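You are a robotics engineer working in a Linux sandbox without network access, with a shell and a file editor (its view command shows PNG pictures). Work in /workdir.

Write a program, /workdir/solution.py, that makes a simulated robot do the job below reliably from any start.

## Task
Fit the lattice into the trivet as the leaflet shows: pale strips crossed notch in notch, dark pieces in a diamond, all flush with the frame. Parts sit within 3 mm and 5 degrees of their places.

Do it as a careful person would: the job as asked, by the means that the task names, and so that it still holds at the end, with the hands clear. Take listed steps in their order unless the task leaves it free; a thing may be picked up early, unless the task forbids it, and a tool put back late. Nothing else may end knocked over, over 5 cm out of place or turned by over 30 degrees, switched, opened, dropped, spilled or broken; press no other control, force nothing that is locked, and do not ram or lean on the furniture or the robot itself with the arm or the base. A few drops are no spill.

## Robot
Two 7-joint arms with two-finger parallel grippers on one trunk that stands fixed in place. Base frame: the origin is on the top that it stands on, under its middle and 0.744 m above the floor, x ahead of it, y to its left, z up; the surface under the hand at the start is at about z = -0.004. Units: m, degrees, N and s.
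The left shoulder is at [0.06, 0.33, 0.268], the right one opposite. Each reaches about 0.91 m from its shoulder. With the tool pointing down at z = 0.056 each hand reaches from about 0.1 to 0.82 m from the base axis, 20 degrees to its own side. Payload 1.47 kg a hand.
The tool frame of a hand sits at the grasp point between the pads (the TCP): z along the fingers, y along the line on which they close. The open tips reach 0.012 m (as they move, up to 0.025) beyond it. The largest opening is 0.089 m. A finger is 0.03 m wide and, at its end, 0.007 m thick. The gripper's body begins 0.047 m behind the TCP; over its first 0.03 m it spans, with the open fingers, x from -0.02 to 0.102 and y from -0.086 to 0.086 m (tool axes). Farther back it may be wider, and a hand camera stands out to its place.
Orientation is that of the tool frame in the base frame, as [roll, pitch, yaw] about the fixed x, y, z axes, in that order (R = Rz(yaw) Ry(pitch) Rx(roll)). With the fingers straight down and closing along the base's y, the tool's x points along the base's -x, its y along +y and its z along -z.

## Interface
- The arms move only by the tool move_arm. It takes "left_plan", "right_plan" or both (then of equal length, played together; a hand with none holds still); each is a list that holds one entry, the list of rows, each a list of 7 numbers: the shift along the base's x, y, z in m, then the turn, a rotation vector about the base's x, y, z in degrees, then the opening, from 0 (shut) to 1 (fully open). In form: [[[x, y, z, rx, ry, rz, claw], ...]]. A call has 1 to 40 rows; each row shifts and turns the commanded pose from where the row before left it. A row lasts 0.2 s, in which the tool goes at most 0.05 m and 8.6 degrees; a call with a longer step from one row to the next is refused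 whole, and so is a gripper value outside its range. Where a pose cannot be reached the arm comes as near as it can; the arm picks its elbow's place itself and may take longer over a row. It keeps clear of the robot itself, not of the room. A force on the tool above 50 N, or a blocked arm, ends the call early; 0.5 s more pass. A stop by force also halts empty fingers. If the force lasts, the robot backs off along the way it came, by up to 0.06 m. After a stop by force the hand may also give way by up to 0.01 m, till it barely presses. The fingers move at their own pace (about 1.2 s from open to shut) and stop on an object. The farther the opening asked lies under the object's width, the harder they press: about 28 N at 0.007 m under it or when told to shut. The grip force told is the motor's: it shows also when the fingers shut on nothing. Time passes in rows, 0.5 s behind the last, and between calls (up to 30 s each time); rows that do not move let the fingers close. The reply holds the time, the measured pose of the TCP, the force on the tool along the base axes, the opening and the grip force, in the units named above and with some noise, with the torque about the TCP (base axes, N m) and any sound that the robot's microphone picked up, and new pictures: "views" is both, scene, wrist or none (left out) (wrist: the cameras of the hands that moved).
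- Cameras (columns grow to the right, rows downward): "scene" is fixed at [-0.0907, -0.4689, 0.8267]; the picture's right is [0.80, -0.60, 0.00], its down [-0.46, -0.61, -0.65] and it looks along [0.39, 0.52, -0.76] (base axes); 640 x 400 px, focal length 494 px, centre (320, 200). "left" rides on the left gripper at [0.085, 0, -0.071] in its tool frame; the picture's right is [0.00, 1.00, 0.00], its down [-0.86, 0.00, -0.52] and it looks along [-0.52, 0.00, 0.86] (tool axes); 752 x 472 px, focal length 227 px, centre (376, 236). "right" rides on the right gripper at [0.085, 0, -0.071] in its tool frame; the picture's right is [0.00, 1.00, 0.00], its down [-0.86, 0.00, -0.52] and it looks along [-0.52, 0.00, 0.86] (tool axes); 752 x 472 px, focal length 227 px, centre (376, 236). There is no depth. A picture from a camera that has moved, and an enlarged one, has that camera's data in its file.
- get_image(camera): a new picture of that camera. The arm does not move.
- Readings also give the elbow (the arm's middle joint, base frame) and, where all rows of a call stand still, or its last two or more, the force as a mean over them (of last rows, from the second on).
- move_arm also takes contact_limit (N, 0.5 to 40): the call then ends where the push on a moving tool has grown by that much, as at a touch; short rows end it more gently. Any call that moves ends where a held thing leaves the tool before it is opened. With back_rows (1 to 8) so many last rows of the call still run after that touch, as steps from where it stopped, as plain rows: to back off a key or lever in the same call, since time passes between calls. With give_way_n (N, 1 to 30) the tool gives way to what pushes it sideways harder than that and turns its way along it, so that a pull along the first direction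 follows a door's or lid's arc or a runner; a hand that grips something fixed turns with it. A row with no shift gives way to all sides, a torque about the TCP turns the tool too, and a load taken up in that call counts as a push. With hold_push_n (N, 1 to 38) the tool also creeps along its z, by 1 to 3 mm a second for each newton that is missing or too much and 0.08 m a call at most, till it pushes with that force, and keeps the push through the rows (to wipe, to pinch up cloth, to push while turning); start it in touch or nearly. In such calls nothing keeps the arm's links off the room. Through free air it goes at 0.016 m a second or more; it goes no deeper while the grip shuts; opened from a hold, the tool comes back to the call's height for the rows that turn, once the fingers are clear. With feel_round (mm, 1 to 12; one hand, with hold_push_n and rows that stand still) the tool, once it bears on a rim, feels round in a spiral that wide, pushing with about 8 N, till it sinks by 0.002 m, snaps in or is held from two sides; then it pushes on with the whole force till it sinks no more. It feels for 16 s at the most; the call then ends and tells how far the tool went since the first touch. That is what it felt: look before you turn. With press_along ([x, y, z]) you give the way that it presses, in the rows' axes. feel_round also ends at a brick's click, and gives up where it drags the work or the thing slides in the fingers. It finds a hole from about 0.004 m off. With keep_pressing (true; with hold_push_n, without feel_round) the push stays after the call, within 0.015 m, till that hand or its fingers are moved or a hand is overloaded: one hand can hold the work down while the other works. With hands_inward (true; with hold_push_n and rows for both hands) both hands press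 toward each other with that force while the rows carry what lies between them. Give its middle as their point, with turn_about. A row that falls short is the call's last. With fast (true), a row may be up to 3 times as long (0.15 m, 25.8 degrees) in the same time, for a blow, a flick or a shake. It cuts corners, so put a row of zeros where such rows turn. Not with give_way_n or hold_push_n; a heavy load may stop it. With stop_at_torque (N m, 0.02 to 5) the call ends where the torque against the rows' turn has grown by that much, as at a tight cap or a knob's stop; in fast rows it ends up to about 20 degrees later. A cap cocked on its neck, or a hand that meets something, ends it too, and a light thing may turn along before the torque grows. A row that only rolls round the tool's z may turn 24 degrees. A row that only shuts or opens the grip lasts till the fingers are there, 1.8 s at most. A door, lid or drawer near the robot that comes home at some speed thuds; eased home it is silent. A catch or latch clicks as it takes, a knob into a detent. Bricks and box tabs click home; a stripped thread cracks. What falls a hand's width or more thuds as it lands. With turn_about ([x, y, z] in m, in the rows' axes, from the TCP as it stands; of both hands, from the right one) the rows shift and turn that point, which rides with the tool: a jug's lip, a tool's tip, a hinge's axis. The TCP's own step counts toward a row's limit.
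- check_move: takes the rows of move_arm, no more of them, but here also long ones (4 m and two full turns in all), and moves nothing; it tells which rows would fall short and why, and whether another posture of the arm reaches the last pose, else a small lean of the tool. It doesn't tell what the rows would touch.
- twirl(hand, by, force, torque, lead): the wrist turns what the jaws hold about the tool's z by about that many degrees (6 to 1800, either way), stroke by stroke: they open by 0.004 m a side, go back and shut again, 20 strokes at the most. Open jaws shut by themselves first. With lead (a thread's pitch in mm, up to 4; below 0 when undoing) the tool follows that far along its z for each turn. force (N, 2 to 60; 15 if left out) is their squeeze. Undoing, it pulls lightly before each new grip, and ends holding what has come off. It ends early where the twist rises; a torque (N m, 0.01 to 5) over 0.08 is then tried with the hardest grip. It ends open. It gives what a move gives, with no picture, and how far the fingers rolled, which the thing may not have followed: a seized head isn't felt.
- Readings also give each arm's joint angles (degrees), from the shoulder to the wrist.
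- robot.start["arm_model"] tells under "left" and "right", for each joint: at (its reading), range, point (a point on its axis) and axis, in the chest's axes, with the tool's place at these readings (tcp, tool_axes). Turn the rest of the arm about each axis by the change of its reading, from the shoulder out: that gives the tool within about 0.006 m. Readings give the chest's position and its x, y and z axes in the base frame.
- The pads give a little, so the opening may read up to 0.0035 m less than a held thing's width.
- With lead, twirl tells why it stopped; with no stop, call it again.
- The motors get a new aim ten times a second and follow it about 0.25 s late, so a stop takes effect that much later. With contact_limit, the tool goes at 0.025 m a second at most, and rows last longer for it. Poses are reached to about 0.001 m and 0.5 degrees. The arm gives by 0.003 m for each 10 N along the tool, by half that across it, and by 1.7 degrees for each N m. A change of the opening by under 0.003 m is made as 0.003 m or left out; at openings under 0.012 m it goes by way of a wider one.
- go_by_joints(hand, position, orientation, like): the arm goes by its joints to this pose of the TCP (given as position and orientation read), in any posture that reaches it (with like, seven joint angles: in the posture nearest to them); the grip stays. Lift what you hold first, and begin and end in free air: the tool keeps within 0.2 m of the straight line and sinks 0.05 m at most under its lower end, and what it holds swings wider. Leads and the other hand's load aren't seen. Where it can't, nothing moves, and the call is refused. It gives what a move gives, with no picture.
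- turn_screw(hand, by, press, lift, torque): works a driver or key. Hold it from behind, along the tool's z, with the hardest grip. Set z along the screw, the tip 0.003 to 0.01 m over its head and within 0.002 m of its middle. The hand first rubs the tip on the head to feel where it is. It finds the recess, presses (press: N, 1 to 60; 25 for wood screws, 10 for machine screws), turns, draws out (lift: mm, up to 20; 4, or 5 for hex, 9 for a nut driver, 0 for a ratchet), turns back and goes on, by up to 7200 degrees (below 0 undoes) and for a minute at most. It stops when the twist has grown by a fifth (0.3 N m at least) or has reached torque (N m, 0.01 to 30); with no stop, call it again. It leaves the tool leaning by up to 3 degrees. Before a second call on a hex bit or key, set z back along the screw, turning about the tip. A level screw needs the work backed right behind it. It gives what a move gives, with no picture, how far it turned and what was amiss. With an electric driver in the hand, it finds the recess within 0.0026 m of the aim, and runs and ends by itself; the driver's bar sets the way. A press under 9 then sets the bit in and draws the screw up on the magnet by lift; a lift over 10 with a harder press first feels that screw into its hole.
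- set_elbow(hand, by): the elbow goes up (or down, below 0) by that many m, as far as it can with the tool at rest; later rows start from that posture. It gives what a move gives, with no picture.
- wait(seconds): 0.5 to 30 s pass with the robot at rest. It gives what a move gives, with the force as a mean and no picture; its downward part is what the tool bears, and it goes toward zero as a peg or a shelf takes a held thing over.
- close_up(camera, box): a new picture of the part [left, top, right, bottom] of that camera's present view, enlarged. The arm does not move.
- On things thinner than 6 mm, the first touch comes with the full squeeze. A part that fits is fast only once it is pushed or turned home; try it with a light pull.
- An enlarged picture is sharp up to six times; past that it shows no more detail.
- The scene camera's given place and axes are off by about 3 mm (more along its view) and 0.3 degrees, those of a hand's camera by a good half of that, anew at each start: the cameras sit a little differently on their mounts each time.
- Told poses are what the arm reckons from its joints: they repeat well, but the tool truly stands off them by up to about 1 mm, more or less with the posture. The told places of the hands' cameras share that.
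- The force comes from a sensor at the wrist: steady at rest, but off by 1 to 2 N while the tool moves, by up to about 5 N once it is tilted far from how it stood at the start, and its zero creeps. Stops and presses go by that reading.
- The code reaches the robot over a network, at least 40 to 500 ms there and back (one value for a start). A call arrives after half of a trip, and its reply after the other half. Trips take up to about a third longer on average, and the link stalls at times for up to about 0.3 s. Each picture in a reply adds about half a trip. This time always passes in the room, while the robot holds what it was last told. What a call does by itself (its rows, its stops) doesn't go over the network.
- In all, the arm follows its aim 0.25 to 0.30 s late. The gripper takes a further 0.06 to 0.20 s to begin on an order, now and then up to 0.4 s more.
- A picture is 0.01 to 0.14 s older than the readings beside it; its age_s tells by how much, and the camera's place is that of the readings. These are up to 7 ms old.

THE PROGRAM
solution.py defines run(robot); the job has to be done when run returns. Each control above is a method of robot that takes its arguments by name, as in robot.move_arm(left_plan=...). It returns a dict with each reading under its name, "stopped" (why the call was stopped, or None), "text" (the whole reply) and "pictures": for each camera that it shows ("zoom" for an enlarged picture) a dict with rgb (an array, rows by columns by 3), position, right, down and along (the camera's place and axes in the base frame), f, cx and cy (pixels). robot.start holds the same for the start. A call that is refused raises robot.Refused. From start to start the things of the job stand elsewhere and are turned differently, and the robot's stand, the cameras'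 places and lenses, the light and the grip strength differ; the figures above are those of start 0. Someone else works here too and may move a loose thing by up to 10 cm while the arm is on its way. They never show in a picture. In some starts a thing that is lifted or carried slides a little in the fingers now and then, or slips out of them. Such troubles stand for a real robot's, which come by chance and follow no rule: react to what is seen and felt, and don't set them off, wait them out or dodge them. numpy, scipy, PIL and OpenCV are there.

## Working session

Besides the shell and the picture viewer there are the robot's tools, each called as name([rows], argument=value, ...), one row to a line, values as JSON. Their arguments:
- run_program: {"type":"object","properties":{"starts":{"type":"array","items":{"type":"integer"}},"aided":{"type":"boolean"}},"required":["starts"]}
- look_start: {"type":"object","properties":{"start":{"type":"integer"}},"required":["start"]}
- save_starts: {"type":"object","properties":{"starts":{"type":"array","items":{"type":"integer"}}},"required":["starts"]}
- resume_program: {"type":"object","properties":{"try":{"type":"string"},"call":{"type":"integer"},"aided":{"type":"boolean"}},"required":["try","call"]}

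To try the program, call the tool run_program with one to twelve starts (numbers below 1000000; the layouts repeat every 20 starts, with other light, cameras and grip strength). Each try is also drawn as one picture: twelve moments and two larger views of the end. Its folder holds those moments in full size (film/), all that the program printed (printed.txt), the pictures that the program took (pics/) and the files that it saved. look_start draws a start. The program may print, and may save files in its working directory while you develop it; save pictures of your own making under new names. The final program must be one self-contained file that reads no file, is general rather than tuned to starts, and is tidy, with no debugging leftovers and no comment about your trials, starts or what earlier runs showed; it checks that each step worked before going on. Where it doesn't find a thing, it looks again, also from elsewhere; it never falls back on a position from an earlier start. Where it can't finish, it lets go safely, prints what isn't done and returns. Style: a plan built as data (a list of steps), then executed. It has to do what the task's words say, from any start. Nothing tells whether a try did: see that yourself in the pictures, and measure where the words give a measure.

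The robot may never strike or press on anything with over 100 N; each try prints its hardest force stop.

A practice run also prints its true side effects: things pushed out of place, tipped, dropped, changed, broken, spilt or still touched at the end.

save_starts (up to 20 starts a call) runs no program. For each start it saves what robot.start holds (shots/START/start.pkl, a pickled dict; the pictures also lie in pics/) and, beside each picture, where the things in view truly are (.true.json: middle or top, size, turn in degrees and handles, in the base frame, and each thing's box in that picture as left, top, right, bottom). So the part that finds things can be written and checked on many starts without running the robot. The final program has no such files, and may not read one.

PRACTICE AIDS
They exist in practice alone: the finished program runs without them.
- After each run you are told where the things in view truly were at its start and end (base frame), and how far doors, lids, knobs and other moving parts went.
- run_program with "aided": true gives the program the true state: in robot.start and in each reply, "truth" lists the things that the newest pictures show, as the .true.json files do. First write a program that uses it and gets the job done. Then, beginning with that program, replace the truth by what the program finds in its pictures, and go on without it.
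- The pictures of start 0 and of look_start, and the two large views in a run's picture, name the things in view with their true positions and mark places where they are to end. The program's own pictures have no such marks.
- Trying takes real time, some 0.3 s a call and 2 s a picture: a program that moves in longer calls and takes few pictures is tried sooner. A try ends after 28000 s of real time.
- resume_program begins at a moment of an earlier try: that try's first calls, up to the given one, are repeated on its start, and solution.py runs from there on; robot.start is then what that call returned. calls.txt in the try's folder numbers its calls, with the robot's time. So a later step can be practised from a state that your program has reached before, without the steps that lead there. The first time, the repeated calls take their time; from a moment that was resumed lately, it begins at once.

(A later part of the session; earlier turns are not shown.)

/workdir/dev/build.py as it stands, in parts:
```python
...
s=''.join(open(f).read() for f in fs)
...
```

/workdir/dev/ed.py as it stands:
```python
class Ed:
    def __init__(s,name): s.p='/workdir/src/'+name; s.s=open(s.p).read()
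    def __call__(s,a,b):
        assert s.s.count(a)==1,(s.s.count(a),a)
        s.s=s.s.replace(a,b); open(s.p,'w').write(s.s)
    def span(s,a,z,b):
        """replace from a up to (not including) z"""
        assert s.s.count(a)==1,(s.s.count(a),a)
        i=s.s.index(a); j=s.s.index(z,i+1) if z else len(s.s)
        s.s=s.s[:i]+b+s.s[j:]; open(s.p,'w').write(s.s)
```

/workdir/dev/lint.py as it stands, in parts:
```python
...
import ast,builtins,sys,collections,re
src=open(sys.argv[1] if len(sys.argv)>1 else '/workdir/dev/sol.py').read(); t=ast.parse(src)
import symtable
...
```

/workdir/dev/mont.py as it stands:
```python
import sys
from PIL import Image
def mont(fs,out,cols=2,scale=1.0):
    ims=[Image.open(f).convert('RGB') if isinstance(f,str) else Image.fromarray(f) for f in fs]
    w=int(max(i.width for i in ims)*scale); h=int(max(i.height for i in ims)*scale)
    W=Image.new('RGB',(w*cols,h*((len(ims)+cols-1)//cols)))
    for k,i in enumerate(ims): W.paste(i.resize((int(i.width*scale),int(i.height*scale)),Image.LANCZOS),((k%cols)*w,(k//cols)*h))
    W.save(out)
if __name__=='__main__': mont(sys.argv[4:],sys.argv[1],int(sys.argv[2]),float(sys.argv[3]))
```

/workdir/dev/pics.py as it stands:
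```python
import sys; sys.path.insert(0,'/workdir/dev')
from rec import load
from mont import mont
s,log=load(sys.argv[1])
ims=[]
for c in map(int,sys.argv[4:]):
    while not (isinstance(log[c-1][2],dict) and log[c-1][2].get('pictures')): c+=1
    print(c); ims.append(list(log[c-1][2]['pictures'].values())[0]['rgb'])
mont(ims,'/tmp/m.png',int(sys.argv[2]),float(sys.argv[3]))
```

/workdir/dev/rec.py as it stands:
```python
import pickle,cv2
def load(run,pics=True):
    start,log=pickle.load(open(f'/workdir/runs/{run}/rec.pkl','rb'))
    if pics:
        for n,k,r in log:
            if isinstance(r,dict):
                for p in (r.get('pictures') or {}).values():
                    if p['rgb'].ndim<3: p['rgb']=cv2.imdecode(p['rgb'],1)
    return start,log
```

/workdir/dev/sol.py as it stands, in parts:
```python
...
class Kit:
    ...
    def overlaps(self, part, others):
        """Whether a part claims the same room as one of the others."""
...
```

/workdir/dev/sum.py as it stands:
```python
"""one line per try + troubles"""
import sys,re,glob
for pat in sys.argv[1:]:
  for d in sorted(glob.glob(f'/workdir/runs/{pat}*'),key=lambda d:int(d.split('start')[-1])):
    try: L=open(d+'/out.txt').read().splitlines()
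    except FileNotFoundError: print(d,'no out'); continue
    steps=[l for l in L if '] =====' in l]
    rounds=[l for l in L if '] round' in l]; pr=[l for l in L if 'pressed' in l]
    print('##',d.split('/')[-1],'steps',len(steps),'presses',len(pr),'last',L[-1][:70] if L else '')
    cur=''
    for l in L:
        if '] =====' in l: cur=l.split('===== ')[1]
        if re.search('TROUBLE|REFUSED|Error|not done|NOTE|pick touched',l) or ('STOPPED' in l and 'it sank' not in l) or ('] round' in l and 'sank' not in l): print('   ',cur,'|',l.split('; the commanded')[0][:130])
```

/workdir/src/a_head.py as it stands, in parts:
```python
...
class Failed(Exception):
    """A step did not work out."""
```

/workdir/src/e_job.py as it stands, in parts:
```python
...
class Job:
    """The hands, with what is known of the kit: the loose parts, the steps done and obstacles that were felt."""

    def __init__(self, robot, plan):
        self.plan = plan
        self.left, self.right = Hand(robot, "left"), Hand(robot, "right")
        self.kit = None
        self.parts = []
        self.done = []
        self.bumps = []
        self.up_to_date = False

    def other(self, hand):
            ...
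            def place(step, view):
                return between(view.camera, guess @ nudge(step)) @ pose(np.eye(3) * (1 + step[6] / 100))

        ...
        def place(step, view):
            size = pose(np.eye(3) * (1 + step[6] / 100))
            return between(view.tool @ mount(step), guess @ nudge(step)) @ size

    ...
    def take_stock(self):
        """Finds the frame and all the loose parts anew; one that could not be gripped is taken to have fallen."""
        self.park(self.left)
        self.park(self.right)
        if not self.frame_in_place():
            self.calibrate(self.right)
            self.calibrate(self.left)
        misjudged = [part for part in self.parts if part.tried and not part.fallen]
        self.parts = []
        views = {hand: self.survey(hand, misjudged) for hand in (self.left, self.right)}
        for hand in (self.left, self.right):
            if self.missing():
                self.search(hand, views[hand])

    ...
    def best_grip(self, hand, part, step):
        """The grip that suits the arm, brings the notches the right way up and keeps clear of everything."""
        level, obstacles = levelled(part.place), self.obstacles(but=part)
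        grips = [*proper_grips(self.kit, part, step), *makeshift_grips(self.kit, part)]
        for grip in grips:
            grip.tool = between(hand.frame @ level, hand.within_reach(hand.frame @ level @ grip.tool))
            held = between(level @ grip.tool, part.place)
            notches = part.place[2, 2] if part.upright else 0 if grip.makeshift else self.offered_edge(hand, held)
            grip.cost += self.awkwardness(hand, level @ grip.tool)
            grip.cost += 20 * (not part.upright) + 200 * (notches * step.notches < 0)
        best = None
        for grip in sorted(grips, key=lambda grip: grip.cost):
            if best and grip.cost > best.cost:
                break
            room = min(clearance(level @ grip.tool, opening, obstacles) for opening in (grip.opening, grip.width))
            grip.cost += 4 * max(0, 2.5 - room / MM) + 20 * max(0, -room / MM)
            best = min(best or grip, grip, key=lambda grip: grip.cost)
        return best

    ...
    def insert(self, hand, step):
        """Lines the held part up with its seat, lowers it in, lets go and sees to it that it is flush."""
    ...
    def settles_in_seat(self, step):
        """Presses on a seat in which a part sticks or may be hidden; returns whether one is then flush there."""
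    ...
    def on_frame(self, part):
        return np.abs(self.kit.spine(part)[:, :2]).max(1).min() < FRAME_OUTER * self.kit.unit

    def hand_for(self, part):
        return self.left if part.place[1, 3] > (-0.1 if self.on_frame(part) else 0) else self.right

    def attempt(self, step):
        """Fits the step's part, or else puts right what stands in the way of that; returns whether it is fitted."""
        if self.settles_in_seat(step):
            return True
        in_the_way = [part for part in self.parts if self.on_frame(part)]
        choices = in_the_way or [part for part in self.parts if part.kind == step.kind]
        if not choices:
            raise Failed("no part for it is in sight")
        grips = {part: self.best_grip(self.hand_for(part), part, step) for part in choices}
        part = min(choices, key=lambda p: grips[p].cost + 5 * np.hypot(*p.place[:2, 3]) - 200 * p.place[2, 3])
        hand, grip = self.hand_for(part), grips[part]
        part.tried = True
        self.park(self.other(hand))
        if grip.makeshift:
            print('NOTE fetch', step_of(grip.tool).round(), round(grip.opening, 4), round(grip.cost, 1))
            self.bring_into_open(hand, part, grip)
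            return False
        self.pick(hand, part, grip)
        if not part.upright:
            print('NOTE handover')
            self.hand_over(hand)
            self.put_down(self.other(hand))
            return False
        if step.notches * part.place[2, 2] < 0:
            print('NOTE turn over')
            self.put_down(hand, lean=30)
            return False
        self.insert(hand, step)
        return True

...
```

View /workdir/runs/031_start44/film.png

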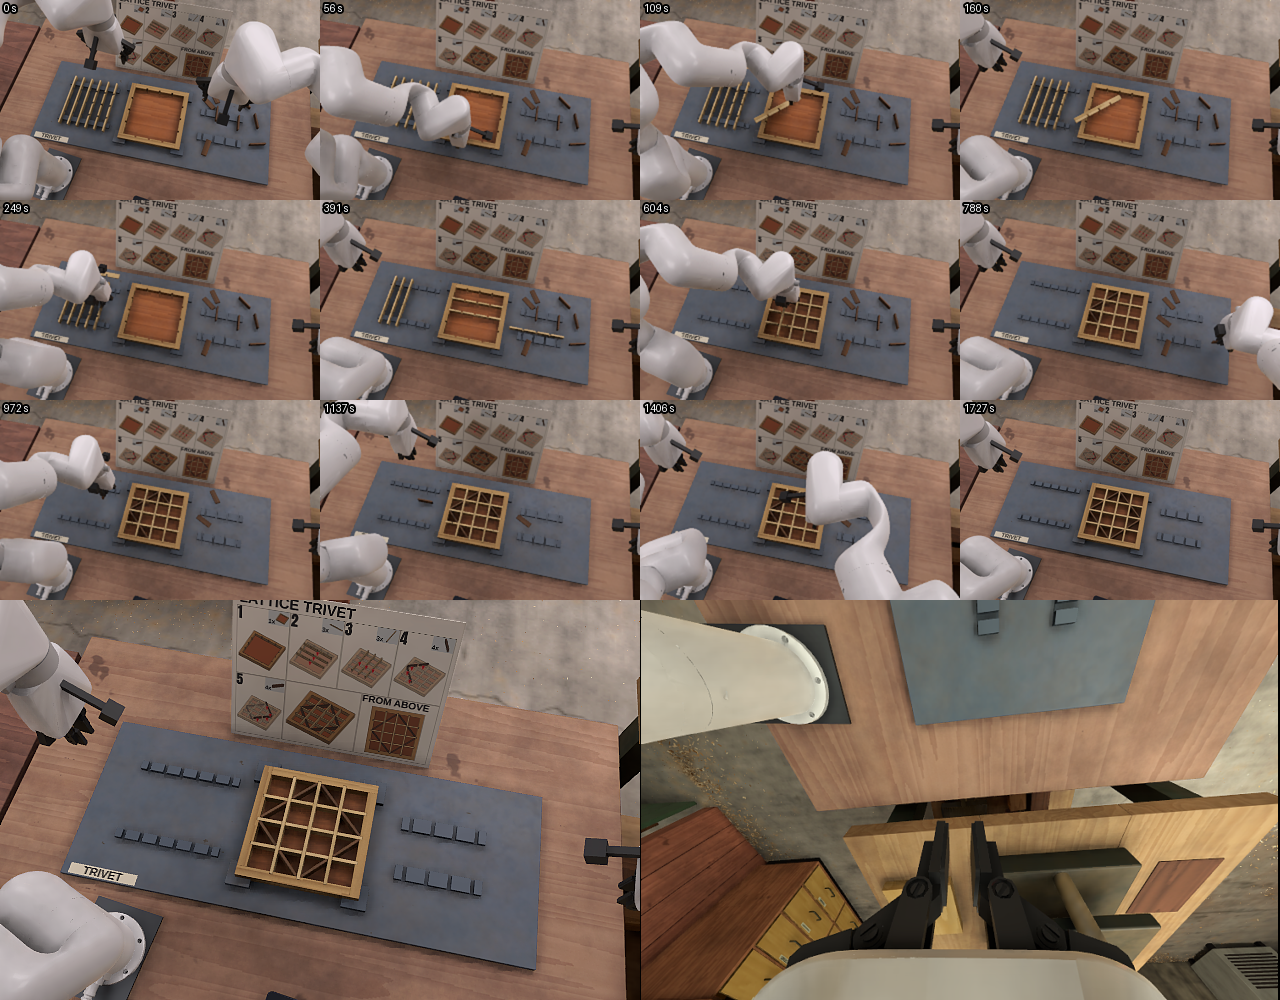

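```bash
cd /workdir && awk -F'[][]' '$2>=505 && $2<=600' runs/031_start45/out.txt | cut -c1-200 | grep -v "parked"; python3 dev/pics.py 031_start45 2 0.8 512 515 519
```

```text
[507] pressed [0.6]
[507] ===== left piece 3
[510] sight [-1.6  1.5  0.  -0.   0.1  0.1] 1.04 cost 0.2
[513] grip 0.0056 [ 1.1 -0.5  0.9]
[515] held [ 0.08 -0.2  -1.02 -0.   -0.02 -0.1 ] 0.91 0.82 47
[519] frame [ 0.05  1.62  0.55 -0.08 -0.02  0.03] 0.77
[523] lowered True [-1.3 -4.7 12.2] 5.0
[523] NOTE blocked
[525] frame [ 0.28  1.68  0.64 -0.08 -0.02  0.03] 0.75
[529] lowered True [-1.7 -3.7 10.3] 4.2
[529] NOTE blocked
[531] frame [-0.02  1.3   0.51 -0.1  -0.03  0.02] 0.76
[535] lowered True [-1.8 -5.7 11.3] 4.0
[535] NOTE blocked
[537] frame [ 0.05  1.4   0.48 -0.1  -0.04  0.03] 0.76
[541] lowered True [-1.5 -3.7 10.2] 4.0
[541] NOTE blocked
[542] TROUBLE the part does not go into its seat
[552] frame [0.44 0.43 0.12 0.   0.02 0.03] 0.73
[564] survey p(20,178,-21|0|1.05)
[577] survey p(-55,-337,-13|1|1.05) p(-99,-198,-13|1|1.05) p(111,-354,-13|1|1.05) p(-28,-128,-13|1|1.05) p(-37,-387,-13|1|1.05)
[579] sight [ 0.6  1.  -0.  -0.   0.   0.4] 1.04 cost 0.2
[582] grip 0.0059 [0.4 0.3 0.6]
[584] held [ 0.01 -0.19  0.28 -0.   -0.   -0.02] 1.0 0.91 48
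[588] frame [ 0.11  1.26  0.23 -0.12 -0.04  0.04] 0.77
[592] proud 8.2
[595] pressed [0.1]
[595] ===== left piece 4
[598] sight [-0.4  1.  -0.  -0.   0.  -0.1] 1.04 cost 0.0
515
515
519
```

View /tmp/m.png

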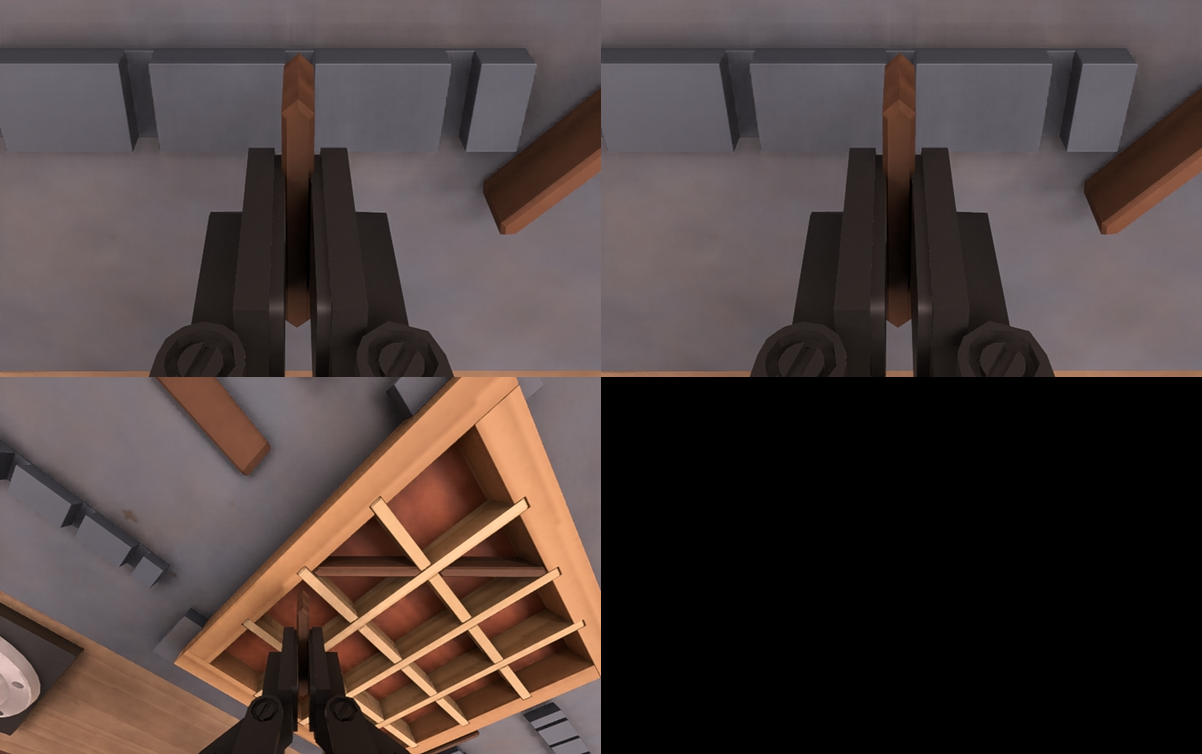

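```bash
cd /workdir && cat > dev/pieces.py <<'EOF'
import sys,glob,re
for pat in sys.argv[1:]:
  n=w=b=0; rows=[]
  for d in sorted(glob.glob(f'/workdir/runs/{pat}*')):
    cur='';
    try: L=open(d+'/out.txt').read().splitlines()
    except: continue
    for l in L:
        if '=====' in l: cur=l.split('===== ')[1]; first=True; n+='piece' in cur
        if 'piece' in cur and 'lowered' in l and first:
            first=False; w+=1; rows.append((d.split('start')[-1],cur[0]+cur[-1],l.split()[-1]))
  print(pat,n,w,' '.join('%s:%s(%s)'%r for r in rows))
EOF
python3 dev/pieces.py 023 030 031
cat > /tmp/edit2.py <<'EOF'
import sys; sys.path.insert(0,'/workdir/dev')
from ed import Ed
e=Ed('e_job.py')
e("+ 200 * (notches * step.notches < 0)","+ 70 * (notches * step.notches < 0)")
e('''        misjudged = [part for part in self.parts if part.tried and not part.fallen]
''','''        self.balked += [part for part in self.parts if part.tried]
        misjudged = [part for part in self.parts if part.tried and not part.fallen]
''')
e("        self.bumps = []\n","        self.bumps = []\n        self.balked = []\n")
e('''    """The hands, with what is known of the kit: the loose parts, the steps done and obstacles that were felt."""
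''','''    """The hands, with what is known of the kit.

    parts are the loose parts, done the steps that are done, bumps the points at which the
    fingers met something, and balked the parts as they lay when a grip on them failed.
    """
''')
e.span("    def attempt(self, step):","        part.tried = True",'''    def choose(self, step):
        """The part to take next and the grip on it: one that lies on the frame, else the easiest for the step."""
        in_the_way = [part for part in self.parts if self.on_frame(part)]
        choices = in_the_way or [part for part in self.parts if part.kind == step.kind]
        if not choices:
            raise Failed("no part for it is in sight")
        grips = {part: self.best_grip(self.hand_for(part), part, step) for part in choices}

        def cost(part):
            failures = sum(self.kit.overlaps(part, [other]) for other in self.balked)
            return grips[part].cost + 30 * failures + 5 * np.hypot(*part.place[:2, 3]) - 200 * part.place[2, 3]

        part = min(choices, key=cost)
        return part, grips[part]

    def attempt(self, step):
        """Fits the step's part, or else puts right what stands in the way of that; returns whether it is fitted."""
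        if self.settles_in_seat(step):
            return True
        part, grip = self.choose(step)
        hand = self.hand_for(part)
''')
EOF
python3 /tmp/edit2.py && python3 dev/build.py dev/x_slip.py && python3 dev/lint.py
```

```text
023 93 13 22:l1(-0.9) 22:r1(10.4) 27:l2(-0.8) 28:r1(-0.9) 29:r1(-0.3) 31:r2(-0.5) 33:r4(0.3) 34:r2(-0.6) 37:l1(7.4) 38:l1(-0.7) 38:r1(-0.2) 39:l1(-0.4) 39:r1(-0.5)
030 48 7 40:r3(-0.7) 41:r4(0.6) 42:r3(1.4) 42:r4(-0.3) 44:r2(-1.0) 45:l2(-0.4) 45:l3(-0.2)
031 32 5 44:l2(0.9) 44:r2(-0.1) 45:l2(-0.6) 45:l3(5.0) 48:r4(0.7)
```

run_program(starts=[42,49,50,51,52,53,55,56,57,58,59])

```text
start 42: the program ran to its end; ended at 1950 s after 1003 calls; force stops 0; side effects: none; picture: runs/032_start42/film.png
truly, at the start (base frame, m): notched strip middle [0.39, 0.16, 0.017], turned 2.0 degrees; notched strip middle [0.344, 0.253, 0.018], turned 2.0 degrees; notched strip middle [0.27, 0.121, 0.016], turned 4.0 degrees; notched strip middle [0.343, 0.284, 0.018], turned 2.0 degrees; notched strip middle [0.345, 0.221, 0.018], turned 2.0 degrees; notched strip middle [0.342, 0.316, 0.018], turned 2.0 degrees; pointed piece middle [0.388, -0.135, 0.016], turned -179.0 degrees; pointed piece middle [0.452, -0.203, 0.016], turned -12.0 degrees; pointed piece middle [0.494, -0.323, 0.016], turned 162.0 degrees; pointed piece middle [0.347, -0.345, 0.016], turned 171.0 degrees; pointed piece middle [0.368, -0.199, 0.016], turned -81.0 degrees; pointed piece middle [0.487, 0.002, 0.016], turned -79.0 degrees; pointed piece middle [0.412, -0.36, 0.016], turned 119.0 degrees; pointed piece middle [0.489, -0.253, 0.016], turned 179.0 degrees; lattice trivet leaflet middle [0.642, 0.007, 0.128], turned -88.0 degrees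; lattice frame middle [0.353, -0.003, 0.018], turned -88.0 degrees
truly, at the end (base frame, m): notched strip middle [0.354, -0.004, 0.02], turned -88.0 degrees; notched strip middle [0.355, -0.05, 0.02], turned 2.0 degrees; notched strip middle [0.308, -0.005, 0.02], turned -88.0 degrees; notched strip middle [0.354, -0.004, 0.02], turned 2.0 degrees; notched strip middle [0.4, -0.002, 0.02], turned -88.0 degrees; notched strip middle [0.352, 0.043, 0.02], turned 2.0 degrees; pointed piece middle [0.422, 0.022, 0.02], turned 137.0 degrees; pointed piece middle [0.424, -0.143, 0.009], turned 12.0 degrees; pointed piece middle [0.424, -0.024, 0.02], turned -133.0 degrees; pointed piece middle [0.283, 0.017, 0.02], turned -132.0 degrees; pointed piece middle [0.375, 0.067, 0.02], turned -44.0 degrees; pointed piece middle [0.329, 0.065, 0.02], turned -132.0 degrees; pointed piece middle [0.404, -0.119, 0.009], turned -175.0 degrees; pointed piece middle [0.379, -0.072, 0.02], turned -133.0 degrees

start 49: the program ran to its end; ended at 1970 s after 1093 calls; force stops 0; side effects: none; picture: runs/032_start49/film.png
truly, at the start (base frame, m): notched strip middle [0.387, 0.169, 0.015], turned -2.0 degrees; notched strip middle [0.391, 0.269, 0.015], turned -2.0 degrees; notched strip middle [0.388, 0.202, 0.015], turned -2.0 degrees; notched strip middle [0.392, 0.302, 0.015], turned -2.0 degrees; notched strip middle [0.39, 0.236, 0.015], turned -2.0 degrees; notched strip middle [0.393, 0.336, 0.015], turned -2.0 degrees; pointed piece middle [0.366, -0.171, 0.013], turned 83.0 degrees; pointed piece middle [0.495, -0.158, 0.013], turned 165.0 degrees; pointed piece middle [0.487, -0.27, 0.013], turned 10.0 degrees; pointed piece middle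 [0.327, -0.31, 0.015], turned -2.0 degrees; pointed piece middle [0.429, -0.19, 0.015], turned -2.0 degrees; pointed piece middle [0.428, -0.231, 0.015], turned -2.0 degrees; pointed piece middle [0.391, -0.363, 0.013], turned 38.0 degrees; pointed piece middle [0.466, -0.339, 0.013], turned 175.0 degrees; lattice frame middle [0.382, -0.002, 0.015], turned -92.0 degrees; blue jig board middle [0.382, -0.002, 0.003], turned -92.0 degrees
truly, at the end (base frame, m):

start 50: the program ran to its end; ended at 1914 s after 984 calls; force stops 0; side effects: none; picture: runs/032_start50/film.png
truly, at the start (base frame, m): notched strip middle [0.299, 0.205, 0.012], turned 7.0 degrees; notched strip middle [0.288, 0.299, 0.012], turned 7.0 degrees; notched strip middle [0.296, 0.237, 0.012], turned 7.0 degrees; notched strip middle [0.285, 0.33, 0.012], turned 7.0 degrees; notched strip middle [0.292, 0.268, 0.012], turned 7.0 degrees; notched strip middle [0.281, 0.362, 0.012], turned 7.0 degrees; pointed piece middle [0.349, -0.125, 0.01], turned -105.0 degrees; pointed piece middle [0.257, -0.12, 0.01], turned 99.0 degrees; pointed piece middle [0.345, -0.244, 0.011], turned 13.0 degrees; pointed piece middle [0.388, -0.314, 0.01], turned -137.0 degrees; pointed piece middle [0.448, 0.081, 0.01], turned -62.0 degrees; pointed piece middle [0.458, -0.1, 0.01], turned -104.0 degrees; pointed piece middle [0.486, -0.18, 0.01], turned -163.0 degrees; pointed piece middle [0.492, -0.267, 0.01], turned 164.0 degrees; lattice trivet leaflet middle [0.591, 0.073, 0.123], turned -82.0 degrees; lattice frame middle [0.318, 0.044, 0.013], turned -83.0 degrees
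truly, at the end (base frame, m):

start 51: the program ran to its end; ended at 2451 s after 1137 calls; force stops 0; side effects: none; picture: runs/032_start51/film.png
truly, at the start (base frame, m): notched strip middle [0.343, 0.191, 0.02], turned 4.0 degrees; notched strip middle [0.336, 0.286, 0.02], turned 4.0 degrees; notched strip middle [0.341, 0.223, 0.02], turned 4.0 degrees; notched strip middle [0.334, 0.318, 0.02], turned 4.0 degrees; notched strip middle [0.338, 0.255, 0.02], turned 4.0 degrees; notched strip middle [0.332, 0.35, 0.02], turned 4.0 degrees; pointed piece middle [0.325, -0.152, 0.02], turned 4.0 degrees; pointed piece middle [0.489, -0.109, 0.018], turned 50.0 degrees; pointed piece middle [0.485, -0.213, 0.018], turned -110.0 degrees; pointed piece middle [0.452, -0.334, 0.018], turned -4.0 degrees; pointed piece middle [0.419, -0.145, 0.02], turned 4.0 degrees; pointed piece middle [0.422, -0.184, 0.02], turned 4.0 degrees; pointed piece middle [0.362, -0.318, 0.018], turned -88.0 degrees; pointed piece middle [0.436, -0.3, 0.018], turned 175.0 degrees; lattice trivet leaflet middle [0.632, 0.045, 0.13], turned -87.0 degrees; lattice frame middle [0.355, 0.028, 0.021], turned -86.0 degrees
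truly, at the end (base frame, m): notched strip middle [0.402, 0.031, 0.023], turned -86.0 degrees; notched strip middle [0.352, 0.074, 0.023], turned 4.0 degrees; notched strip middle [0.356, 0.028, 0.023], turned -86.0 degrees; notched strip middle [0.359, -0.018, 0.023], turned 4.0 degrees; notched strip middle [0.309, 0.025, 0.023], turned -86.0 degrees; notched strip middle [0.355, 0.028, 0.023], turned 4.0 degrees; pointed piece middle [0.287, 0.0, 0.023], turned -41.0 degrees; pointed piece middle [0.384, -0.04, 0.023], turned 49.0 degrees; pointed piece middle [0.327, 0.096, 0.023], turned -131.0 degrees; pointed piece middle [0.427, 0.01, 0.023], turned 49.0 degrees; pointed piece middle [0.423, 0.056, 0.023], turned -41.0 degrees; pointed piece middle [0.374, 0.1, 0.023], turned 139.0 degrees; pointed piece middle [0.337, -0.043, 0.023], turned 139.0 degrees; pointed piece middle [0.284, 0.046, 0.023], turned -131.0 degrees

start 52: the program ran to its end; ended at 2411 s after 1065 calls; force stops 0; side effects: none; picture: runs/032_start52/film.png
truly, at the start (base frame, m): notched strip middle [0.389, 0.135, 0.018], turned -6.0 degrees; notched strip middle [0.399, 0.234, 0.018], turned -6.0 degrees; notched strip middle [0.392, 0.168, 0.018], turned -6.0 degrees; notched strip middle [0.402, 0.267, 0.018], turned -6.0 degrees; notched strip middle [0.396, 0.201, 0.018], turned -6.0 degrees; notched strip middle [0.405, 0.3, 0.018], turned -6.0 degrees; pointed piece middle [0.31, -0.215, 0.018], turned -6.0 degrees; pointed piece middle [0.488, -0.215, 0.016], turned 125.0 degrees; pointed piece middle [0.306, -0.375, 0.01], turned 47.0 degrees; pointed piece middle [0.376, -0.368, 0.016], turned -6.0 degrees; pointed piece middle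 [0.407, -0.225, 0.018], turned -6.0 degrees; pointed piece middle [0.29, -0.161, 0.016], turned 173.0 degrees; pointed piece middle [0.476, -0.333, 0.016], turned 46.0 degrees; pointed piece middle [0.442, -0.398, 0.016], turned 170.0 degrees; lattice frame middle [0.372, -0.035, 0.019], turned -96.0 degrees; blue jig board middle [0.372, -0.035, 0.007], turned -96.0 degrees
truly, at the end (base frame, m): notched strip middle [0.421, -0.04, 0.021], turned -96.0 degrees; notched strip middle [0.368, -0.084, 0.021], turned -6.0 degrees; notched strip middle [0.324, -0.03, 0.021], turned -96.0 degrees; notched strip middle [0.373, -0.035, 0.021], turned -6.0 degrees; notched strip middle [0.373, -0.035, 0.021], turned -96.0 degrees; notched strip middle [0.377, 0.013, 0.021], turned -6.0 degrees; pointed piece middle [0.404, 0.035, 0.021], turned 129.0 degrees; pointed piece middle [0.39, -0.11, 0.021], turned -141.0 degrees; pointed piece middle [0.341, -0.106, 0.021], turned -51.0 degrees; pointed piece middle [0.356, 0.04, 0.021], turned 39.0 degrees; pointed piece middle [0.448, -0.018, 0.021], turned -51.0 degrees; pointed piece middle [0.443, -0.067, 0.021], turned -141.0 degrees; pointed piece middle [0.298, -0.052, 0.021], turned -51.0 degrees; pointed piece middle [0.302, -0.004, 0.021], turned -141.0 degrees

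start 53: the program ran to its end; ended at 1910 s after 986 calls; force stops 1, the hardest at 50 N; side effects: none; picture: runs/032_start53/film.png
truly, at the start (base frame, m): notched strip middle [0.33, 0.149, 0.021], turned -173.0 degrees; notched strip middle [0.324, 0.279, 0.023], turned 5.0 degrees; notched strip middle [0.33, 0.211, 0.023], turned 5.0 degrees; notched strip middle [0.321, 0.312, 0.023], turned 5.0 degrees; notched strip middle [0.327, 0.245, 0.023], turned 5.0 degrees; notched strip middle [0.318, 0.346, 0.023], turned 5.0 degrees; pointed piece middle [0.471, -0.166, 0.021], turned 70.0 degrees; pointed piece middle [0.445, -0.121, 0.021], turned -1.0 degrees; pointed piece middle [0.322, -0.373, 0.021], turned 93.0 degrees; pointed piece middle [0.382, -0.331, 0.021], turned -42.0 degrees; pointed piece middle [0.294, -0.158, 0.021], turned -125.0 degrees; pointed piece middle [0.353, -0.15, 0.021], turned -123.0 degrees; pointed piece middle [0.484, -0.338, 0.021], turned -94.0 degrees; pointed piece middle [0.448, -0.334, 0.021], turned -111.0 degrees; lattice frame middle [0.349, 0.004, 0.024], turned -85.0 degrees; blue jig board middle [0.349, 0.004, 0.011], turned -85.0 degrees
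truly, at the end (base frame, m): notched strip middle [0.399, 0.008, 0.026], turned 95.0 degrees; notched strip middle [0.354, -0.046, 0.026], turned 5.0 degrees; notched strip middle [0.349, 0.004, 0.026], turned -85.0 degrees; notched strip middle [0.345, 0.053, 0.026], turned 5.0 degrees; notched strip middle [0.3, -0.001, 0.026], turned -85.0 degrees; notched strip middle [0.349, 0.004, 0.026], turned 5.0 degrees; pointed piece middle [0.367, 0.08, 0.026], turned 140.0 degrees; pointed piece middle [0.331, -0.073, 0.026], turned 140.0 degrees; pointed piece middle [0.381, -0.069, 0.026], turned -131.0 degrees; pointed piece middle [0.318, 0.075, 0.026], turned 50.0 degrees; pointed piece middle [0.278, -0.028, 0.026], turned 140.0 degrees; pointed piece middle [0.421, 0.035, 0.026], turned 141.0 degrees; pointed piece middle [0.426, -0.014, 0.026], turned -130.0 degrees; pointed piece middle [0.273, 0.022, 0.026], turned -130.0 degrees

start 55: the program ran to its end; ended at 2041 s after 987 calls; force stops 0; side effects: none; picture: runs/032_start55/film.png
truly, at the start (base frame, m): notched strip middle [0.369, 0.151, 0.019], turned 0.0 degrees; notched strip middle [0.363, 0.281, 0.021], turned 3.0 degrees; notched strip middle [0.366, 0.217, 0.021], turned 3.0 degrees; notched strip middle [0.361, 0.313, 0.021], turned 3.0 degrees; notched strip middle [0.364, 0.249, 0.021], turned 3.0 degrees; notched strip middle [0.359, 0.345, 0.021], turned 3.0 degrees; pointed piece middle [0.483, -0.124, 0.019], turned -169.0 degrees; pointed piece middle [0.344, -0.202, 0.021], turned 3.0 degrees; pointed piece middle [0.345, -0.321, 0.019], turned 17.0 degrees; pointed piece middle [0.348, -0.281, 0.021], turned 3.0 degrees; pointed piece middle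 [0.402, -0.156, 0.019], turned -69.0 degrees; pointed piece middle [0.52, -0.191, 0.019], turned 158.0 degrees; pointed piece middle [0.406, -0.264, 0.019], turned 109.0 degrees; pointed piece middle [0.523, -0.272, 0.019], turned -145.0 degrees; lattice frame middle [0.376, 0.02, 0.022], turned -87.0 degrees; blue jig board middle [0.376, 0.02, 0.01], turned -87.0 degrees
truly, at the end (base frame, m): notched strip middle [0.329, 0.017, 0.024], turned -87.0 degrees; notched strip middle [0.378, -0.028, 0.024], turned 3.0 degrees; notched strip middle [0.423, 0.021, 0.024], turned -87.0 degrees; notched strip middle [0.374, 0.066, 0.024], turned 3.0 degrees; notched strip middle [0.376, 0.019, 0.024], turned -87.0 degrees; notched strip middle [0.376, 0.019, 0.024], turned 3.0 degrees; pointed piece middle [0.403, -0.051, 0.024], turned -133.0 degrees; pointed piece middle [0.446, 0.046, 0.024], turned -42.0 degrees; pointed piece middle [0.304, 0.039, 0.024], turned 48.0 degrees; pointed piece middle [0.356, -0.053, 0.024], turned 138.0 degrees; pointed piece middle [0.397, 0.091, 0.024], turned -43.0 degrees; pointed piece middle [0.306, -0.008, 0.024], turned -42.0 degrees; pointed piece middle [0.448, -0.001, 0.024], turned -132.0 degrees; pointed piece middle [0.349, 0.089, 0.024], turned -131.0 degrees

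start 56: the program ran to its end; ended at 1960 s after 1029 calls; force stops 0; side effects: none; picture: runs/032_start56/film.png
truly, at the start (base frame, m): notched strip middle [0.346, 0.182, 0.022], turned 6.0 degrees; notched strip middle [0.336, 0.281, 0.022], turned 6.0 degrees; notched strip middle [0.342, 0.215, 0.022], turned 6.0 degrees; notched strip middle [0.332, 0.314, 0.022], turned 6.0 degrees; notched strip middle [0.339, 0.248, 0.022], turned 6.0 degrees; notched strip middle [0.329, 0.347, 0.022], turned 6.0 degrees; pointed piece middle [0.371, -0.125, 0.021], turned 179.0 degrees; pointed piece middle [0.275, -0.194, 0.014], turned 141.0 degrees; pointed piece middle [0.498, -0.22, 0.021], turned 176.0 degrees; pointed piece middle [0.543, -0.283, 0.021], turned 69.0 degrees; pointed piece middle [0.508, -0.108, 0.021], turned -153.0 degrees; pointed piece middle [0.479, -0.184, 0.021], turned 31.0 degrees; pointed piece middle [0.417, -0.368, 0.021], turned 72.0 degrees; pointed piece middle [0.391, -0.302, 0.021], turned -76.0 degrees; lattice frame middle [0.363, 0.012, 0.023], turned -84.0 degrees; blue jig board middle [0.363, 0.012, 0.011], turned -84.0 degrees
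truly, at the end (base frame, m): notched strip middle [0.315, 0.007, 0.025], turned -84.0 degrees; notched strip middle [0.369, -0.037, 0.025], turned 6.0 degrees; notched strip middle [0.412, 0.017, 0.025], turned -84.0 degrees; notched strip middle [0.364, 0.011, 0.025], turned 6.0 degrees; notched strip middle [0.364, 0.012, 0.025], turned -84.0 degrees; notched strip middle [0.359, 0.06, 0.025], turned 6.0 degrees; pointed piece middle [0.38, 0.087, 0.025], turned -39.0 degrees; pointed piece middle [0.293, -0.02, 0.025], turned 141.0 degrees; pointed piece middle [0.439, -0.005, 0.025], turned -129.0 degrees; pointed piece middle [0.332, 0.082, 0.025], turned -129.0 degrees; pointed piece middle [0.395, -0.059, 0.025], turned -129.0 degrees; pointed piece middle [0.434, 0.043, 0.025], turned -40.0 degrees; pointed piece middle [0.289, 0.029, 0.025], turned 51.0 degrees; pointed piece middle [0.347, -0.064, 0.025], turned -39.0 degrees

start 57: the program ran to its end; ended at 1553 s after 809 calls; force stops 0; side effects: none; picture: runs/032_start57/film.png
truly, at the start (base frame, m): notched strip middle [0.319, 0.177, 0.015], turned 1.0 degrees; notched strip middle [0.317, 0.273, 0.015], turned 1.0 degrees; notched strip middle [0.318, 0.209, 0.015], turned 1.0 degrees; notched strip middle [0.317, 0.305, 0.015], turned 1.0 degrees; notched strip middle [0.318, 0.241, 0.015], turned 1.0 degrees; notched strip middle [0.316, 0.337, 0.015], turned 1.0 degrees; pointed piece middle [0.455, 0.019, 0.014], turned -90.0 degrees; pointed piece middle [0.283, -0.208, 0.015], turned 1.0 degrees; pointed piece middle [0.292, -0.323, 0.014], turned -145.0 degrees; pointed piece middle [0.439, -0.214, 0.014], turned -114.0 degrees; pointed piece middle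 [0.426, -0.145, 0.014], turned 122.0 degrees; pointed piece middle [0.377, -0.207, 0.015], turned 1.0 degrees; pointed piece middle [0.365, -0.314, 0.014], turned -15.0 degrees; pointed piece middle [0.467, -0.301, 0.014], turned -41.0 degrees; lattice frame middle [0.322, 0.011, 0.016], turned -89.0 degrees; blue jig board middle [0.322, 0.011, 0.004], turned -89.0 degrees
truly, at the end (base frame, m): notched strip middle [0.275, 0.011, 0.018], turned -89.0 degrees; notched strip middle [0.323, -0.036, 0.018], turned 1.0 degrees; notched strip middle [0.37, 0.012, 0.018], turned -89.0 degrees; notched strip middle [0.322, 0.011, 0.018], turned 1.0 degrees; notched strip middle [0.322, 0.011, 0.018], turned -89.0 degrees; notched strip middle [0.321, 0.058, 0.018], turned 1.0 degrees; pointed piece middle [0.393, -0.011, 0.018], turned -134.0 degrees; pointed piece middle [0.299, -0.06, 0.018], turned -45.0 degrees; pointed piece middle [0.252, -0.013, 0.018], turned 136.0 degrees; pointed piece middle [0.298, 0.082, 0.018], turned -135.0 degrees; pointed piece middle [0.344, 0.083, 0.018], turned -44.0 degrees; pointed piece middle [0.392, 0.036, 0.018], turned 136.0 degrees; pointed piece middle [0.251, 0.034, 0.018], turned 46.0 degrees; pointed piece middle [0.347, -0.059, 0.018], turned 46.0 degrees

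start 58: the simulator could not run this start; take another

start 59: the program did not end by itself; ended at 1097 s after 684 calls; force stops 0; side effects: none; picture: runs/032_start59/film.png
truly, at the start (base frame, m): notched strip middle [0.305, 0.093, 0.013], turned 1.0 degrees; notched strip middle [0.304, 0.189, 0.013], turned 1.0 degrees; notched strip middle [0.304, 0.125, 0.013], turned 1.0 degrees; notched strip middle [0.303, 0.221, 0.013], turned 1.0 degrees; notched strip middle [0.304, 0.157, 0.013], turned 1.0 degrees; notched strip middle [0.303, 0.253, 0.013], turned 1.0 degrees; pointed piece middle [0.341, -0.239, 0.011], turned 93.0 degrees; pointed piece middle [0.285, -0.261, 0.011], turned 90.0 degrees; pointed piece middle [0.431, -0.406, 0.011], turned 121.0 degrees; pointed piece middle [0.304, -0.429, 0.011], turned 46.0 degrees; pointed piece middle [0.443, -0.241, 0.011], turned -171.0 degrees; pointed piece middle [0.394, -0.24, 0.011], turned 90.0 degrees; pointed piece middle [0.43, -0.325, 0.011], turned -45.0 degrees; pointed piece middle [0.37, -0.43, 0.011], turned 106.0 degrees; lattice trivet leaflet middle [0.595, -0.069, 0.123], turned -89.0 degrees; lattice frame middle [0.307, -0.072, 0.013], turned -89.0 degrees
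truly, at the end (base frame, m): notched strip middle [0.354, -0.071, 0.016], turned -89.0 degrees; notched strip middle [0.308, -0.119, 0.016], turned 1.0 degrees; notched strip middle [0.307, -0.072, 0.016], turned -89.0 degrees; notched strip middle [0.307, -0.024, 0.016], turned -179.0 degrees; notched strip middle [0.26, -0.072, 0.016], turned -89.0 degrees; notched strip middle [0.307, -0.071, 0.016], turned 1.0 degrees; pointed piece middle [0.377, -0.047, 0.016], turned -45.0 degrees; pointed piece middle [0.33, 0.0, 0.016], turned 136.0 degrees; pointed piece middle [0.283, -0.001, 0.016], turned -135.0 degrees; pointed piece middle [0.378, -0.094, 0.016], turned 46.0 degrees; pointed piece middle [0.443, -0.24, 0.011], turned -171.0 degrees; pointed piece middle [0.351, -0.188, 0.021], turned 45.0 degrees; pointed piece middle [0.396, -0.302, 0.004], turned -62.0 degrees; pointed piece middle [0.237, -0.048, 0.016], turned -134.0 degrees; lattice frame middle [0.307, -0.072, 0.013], turned -89.0 degrees; blue jig board middle [0.307, -0.072, 0.002], turned -89.0 degrees
```

```bash
cd /workdir; python3 dev/sum.py 032 | grep  "##\|TROUBLE\|STOPPED\|turn over\|blocked" | grep -v "TROUBLE injected" | cut -c1-130; ls runs/032_start59; cat runs/032_start59/printed.txt | tail -5; tail -3 runs/032_start59/calls.txt | cut -c1-200
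```

```text
## 032_start42 steps 13 presses 6 last [1003] parked right [  3.  -40.6 -16.4 141.7 -10.6  78.  -97.5]
    right piece 3 | [480] TROUBLE the fingers met something on the way down
    right piece 3 | [526] TROUBLE the fingers met something on the way down
    right piece 3 | [570] TROUBLE the fingers did not close on the part
    right piece 3 | [606] TROUBLE the fingers met something on the way down
    right piece 3 | [650] TROUBLE the fingers met something on the way down
    right piece 3 | [686] TROUBLE the fingers met something on the way down
    right piece 3 | [729] TROUBLE the fingers met something on the way down
    right piece 3 | [765] TROUBLE the fingers met something on the way down
    right piece 3 | [807] TROUBLE the fingers met something on the way down
    right piece 3 | [843] TROUBLE the fingers met something on the way down
    right piece 3 | [887] TROUBLE the fingers met something on the way down
    right piece 3 | [923] TROUBLE the fingers met something on the way down
    right piece 3 | [965] TROUBLE the fingers met something on the way down
    right piece 3 | [1001] TROUBLE the fingers met something on the way down
## 032_start49 steps 14 presses 8 last [1093] parked right [ -29.3  -39.2    8.2  141.9    5.4   77.1 -114.2]
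    left piece 4 | [621] TROUBLE the part slipped out of the fingers
    left piece 4 | [622] STOPPED stopped in row 1 (right hand): the held thing left the tool
    right piece 2 | [695] TROUBLE the part is no longer where it was
## 032_start50 steps 14 presses 8 last [984] parked left [ 23.  -46.3 -30.1 140.8 -21.4  81.9 -85.8]
## 032_start51 steps 14 presses 8 last [1137] parked left [ 13.8 -43.  -24.  141.3 -16.4  79.9 -91.2]
    left piece 2 | [441] TROUBLE the part is no longer where it was
    right piece 3 | [618] TROUBLE the part is no longer where it was
    right piece 3 | [720] TROUBLE the hands met
    right piece 3 | [775] TROUBLE the hands met
    right piece 4 | [894] TROUBLE the part is no longer where it was
## 032_start52 steps 14 presses 8 last [1065] parked right [  9.5 -42.2 -20.9 141.6 -14.2  78.9 -93.3]
    lower strip 2 | [85] STOPPED stopped in row 3 (left hand): the held thing left the tool
    lower strip 2 | [85] TROUBLE the part slipped out of the fingers
    left piece 1 | [366] STOPPED stopped in row 1 (right hand): the held thing left the tool
    left piece 1 | [366] TROUBLE the part slipped out of the fingers
    right piece 3 | [848] TROUBLE the part is no longer where it was
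    right piece 4 | [965] TROUBLE the part is no longer where it was
## 032_start53 steps 14 presses 8 last [986] parked left [ 33.2 -51.1 -36.  140.1 -27.4  85.7 -79.2]
    upper strip 3 | [320] STOPPED stopped in row 14 (left hand): the held thing left the tool
    upper strip 3 | [320] TROUBLE the part slipped out of the fingers
    upper strip 3 | [355] TROUBLE the part is no longer where it was
    right piece 3 | [834] STOPPED stopped in row 15 (left hand): the force on the tool passed its limit at 50 N (the readings are 
    right piece 4 | [838] TROUBLE the part is no longer where it was
    right piece 4 | [936] STOPPED stopped in row 9 (left hand): the held thing left the tool
    right piece 4 | [936] TROUBLE the part slipped out of the fingers
## 032_start55 steps 14 presses 8 last [987] parked left [ 17.1 -44.3 -26.3 141.3 -18.1  80.1 -89.2]
    lower strip 3 | [195] TROUBLE the part is no longer where it was
## 032_start56 steps 14 presses 8 last [1029] parked left [ 27.8 -48.6 -33.2 140.7 -24.   83.3 -82.6]
    upper strip 2 | [339] STOPPED stopped in row 3 (left hand): the held thing left the tool
    upper strip 2 | [339] TROUBLE the part slipped out of the fingers
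    upper strip 2 | [377] STOPPED stopped in row 1 (left hand): the held thing left the tool
    upper strip 2 | [377] TROUBLE the part slipped out of the fingers
    left piece 2 | [482] STOPPED stopped in row 3 (right hand): the held thing left the tool
    left piece 2 | [482] TROUBLE the part slipped out of the fingers
    right piece 3 | [757] STOPPED stopped in row 6 (left hand): the held thing left the tool
    right piece 3 | [757] TROUBLE the part slipped out of the fingers
## 032_start57 steps 14 presses 8 last  -1.087e+02]
## 032_start58 steps 14 presses 7 last [727] frame [ 0.28 -0.59 -0.25 -0.01 -0.05  0.04] 0.74
## 032_start59 steps 12 presses 5 last [676] parked right [ 20.1 -44.8 -27.9 140.8 -19.7  81.3 -87.5]
    lower strip 3 | [142] TROUBLE the part is no longer where it was
    lower strip 3 | [227] STOPPED stopped in row 3 (left hand): the held thing left the tool
    lower strip 3 | [227] TROUBLE the part slipped out of the fingers
calls.txt
film
film.png
out.txt
pics
printed.txt
solution.py
682 1095.1 s close_up
683 1097.3 s move_arm
684 1097.4 s close_up
```

```bash
cd /workdir && free -g | head -2; nproc; uptime; ls -la --time-style=full-iso runs/032_start5[789]/out.txt runs/032_start59/calls.txt; tail -4 runs/032_start59/out.txt | cut -c1-200; tail -3 runs/032_start58/out.txt | cut -c1-200;  awk -F'[][]' '$2>=470 && $2<=690' runs/032_start42/out.txt | cut -c1-200 | grep -v "parked\|\] frame\|survey $"; python3 dev/pics.py 032_start42 2 0.8 476 478 503 505
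```

```text
               total        used        free      shared  buff/cache   available
Mem:               3           0           3           0           0           3
2
 11:45:50 up  4:40,  0 users,  load average: 0.03, 1.04, 4.95
-rw-r--r-- 1 agent agent 12423 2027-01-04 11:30:09.478104232 +0000 runs/032_start57/out.txt
-rw-r--r-- 1 agent agent 10913 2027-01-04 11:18:07.818069733 +0000 runs/032_start58/out.txt
-rw-r--r-- 1 agent agent 14268 1970-01-01 00:00:00.000000000 +0000 runs/032_start59/calls.txt
-rw-r--r-- 1 agent agent 10604 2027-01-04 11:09:53.343253526 +0000 runs/032_start59/out.txt
[662] survey 
[663] parked left [  8.9 -41.9 -20.4 141.4 -13.8  79.1 -93.7]
[675] survey p(86,-230,-20|0|0.95) p(134,-169,-13|1|0.75)
[676] parked right [ 20.1 -44.8 -27.9 140.8 -19.7  81.3 -87.5]
[716] parked left [ -32.5  -39.4   11.1  141.7    6.9   77.4 -115.4]
[725] parked right [  -5.8  -39.5   -9.7  141.9   -6.3   77.4 -102. ]
[727] frame [ 0.28 -0.59 -0.25 -0.01 -0.05  0.04] 0.74
[472] pressed [0.1]
[472] ===== right piece 3
[478] sight [-0.4  0.1 -0.1 -0.1 -0.1  0.1] 1.05 cost 101.1
[480] pick touched 8.8
[480] TROUBLE the fingers met something on the way down
[509] survey p(66,-142,-20|0|1.05) p(47,-117,-20|0|1.05)
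[518] fallen piece [np.float64(1.71), np.float64(0.97), np.float64(0.4), np.float64(0.36)]
[518] NOTE fallen piece [  66. -142.  -20.] [  91.    0. -170.] 1.76
[519] NOTE fetch [  0.  -4.  22. 127. 127.  -0.] 0.061 123.9
[524] sight [-0.3 -0.1  0.3 -0.  -0.1 -0.1] 1.05 cost 123.9
[526] pick touched 23.4
[526] TROUBLE the fingers met something on the way down
[555] survey p(66,-142,-20|0|1.05) p(47,-117,-20|0|1.05)
[564] fallen piece [np.float64(1.14), np.float64(0.4), np.float64(0.35), np.float64(0.15)]
[564] NOTE fallen piece [  45. -118.  -12.] [143.   2.   0.] 1.18
[565] NOTE fetch [   0.  -12.   28. -127. -127.    0.] 0.061 121.3
[569] grip 0.0 [ 0.3 -0.6 -0.7]
[570] TROUBLE the fingers did not close on the part
[599] survey p(66,-142,-20|0|1.05) p(47,-117,-20|0|1.05)
[604] sight [-0.3 -0.1  0.2 -0.  -0.1  0.1] 1.05 cost 102.3
[606] pick touched 9.0
[606] TROUBLE the fingers met something on the way down
[635] survey p(66,-142,-20|0|1.05) p(47,-117,-20|0|1.05)
[644] fallen piece [np.float64(1.66), np.float64(0.3), np.float64(0.38), np.float64(0.18)]
[644] NOTE fallen piece [  65. -142.  -20.] [  91.    0. -170.] 1.7
[646] NOTE fetch [  -0.   -4.   22.  127. -127.   -0.] 0.061 110.6
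[650] pick touched 10.8
[650] TROUBLE the fingers met something on the way down
[679] survey p(66,-142,-20|0|1.05) p(47,-117,-19|0|1.05)
[679] NOTE fetch [  4.   0.  22. 180.  -0.  -0.] 0.0237 111.9
[684] sight [-0.4  0.2  0.   0.   0.   0.2] 1.05 cost 111.9
[686] pick touched 9.2
[686] TROUBLE the fingers met something on the way down
478
478
503
505
```

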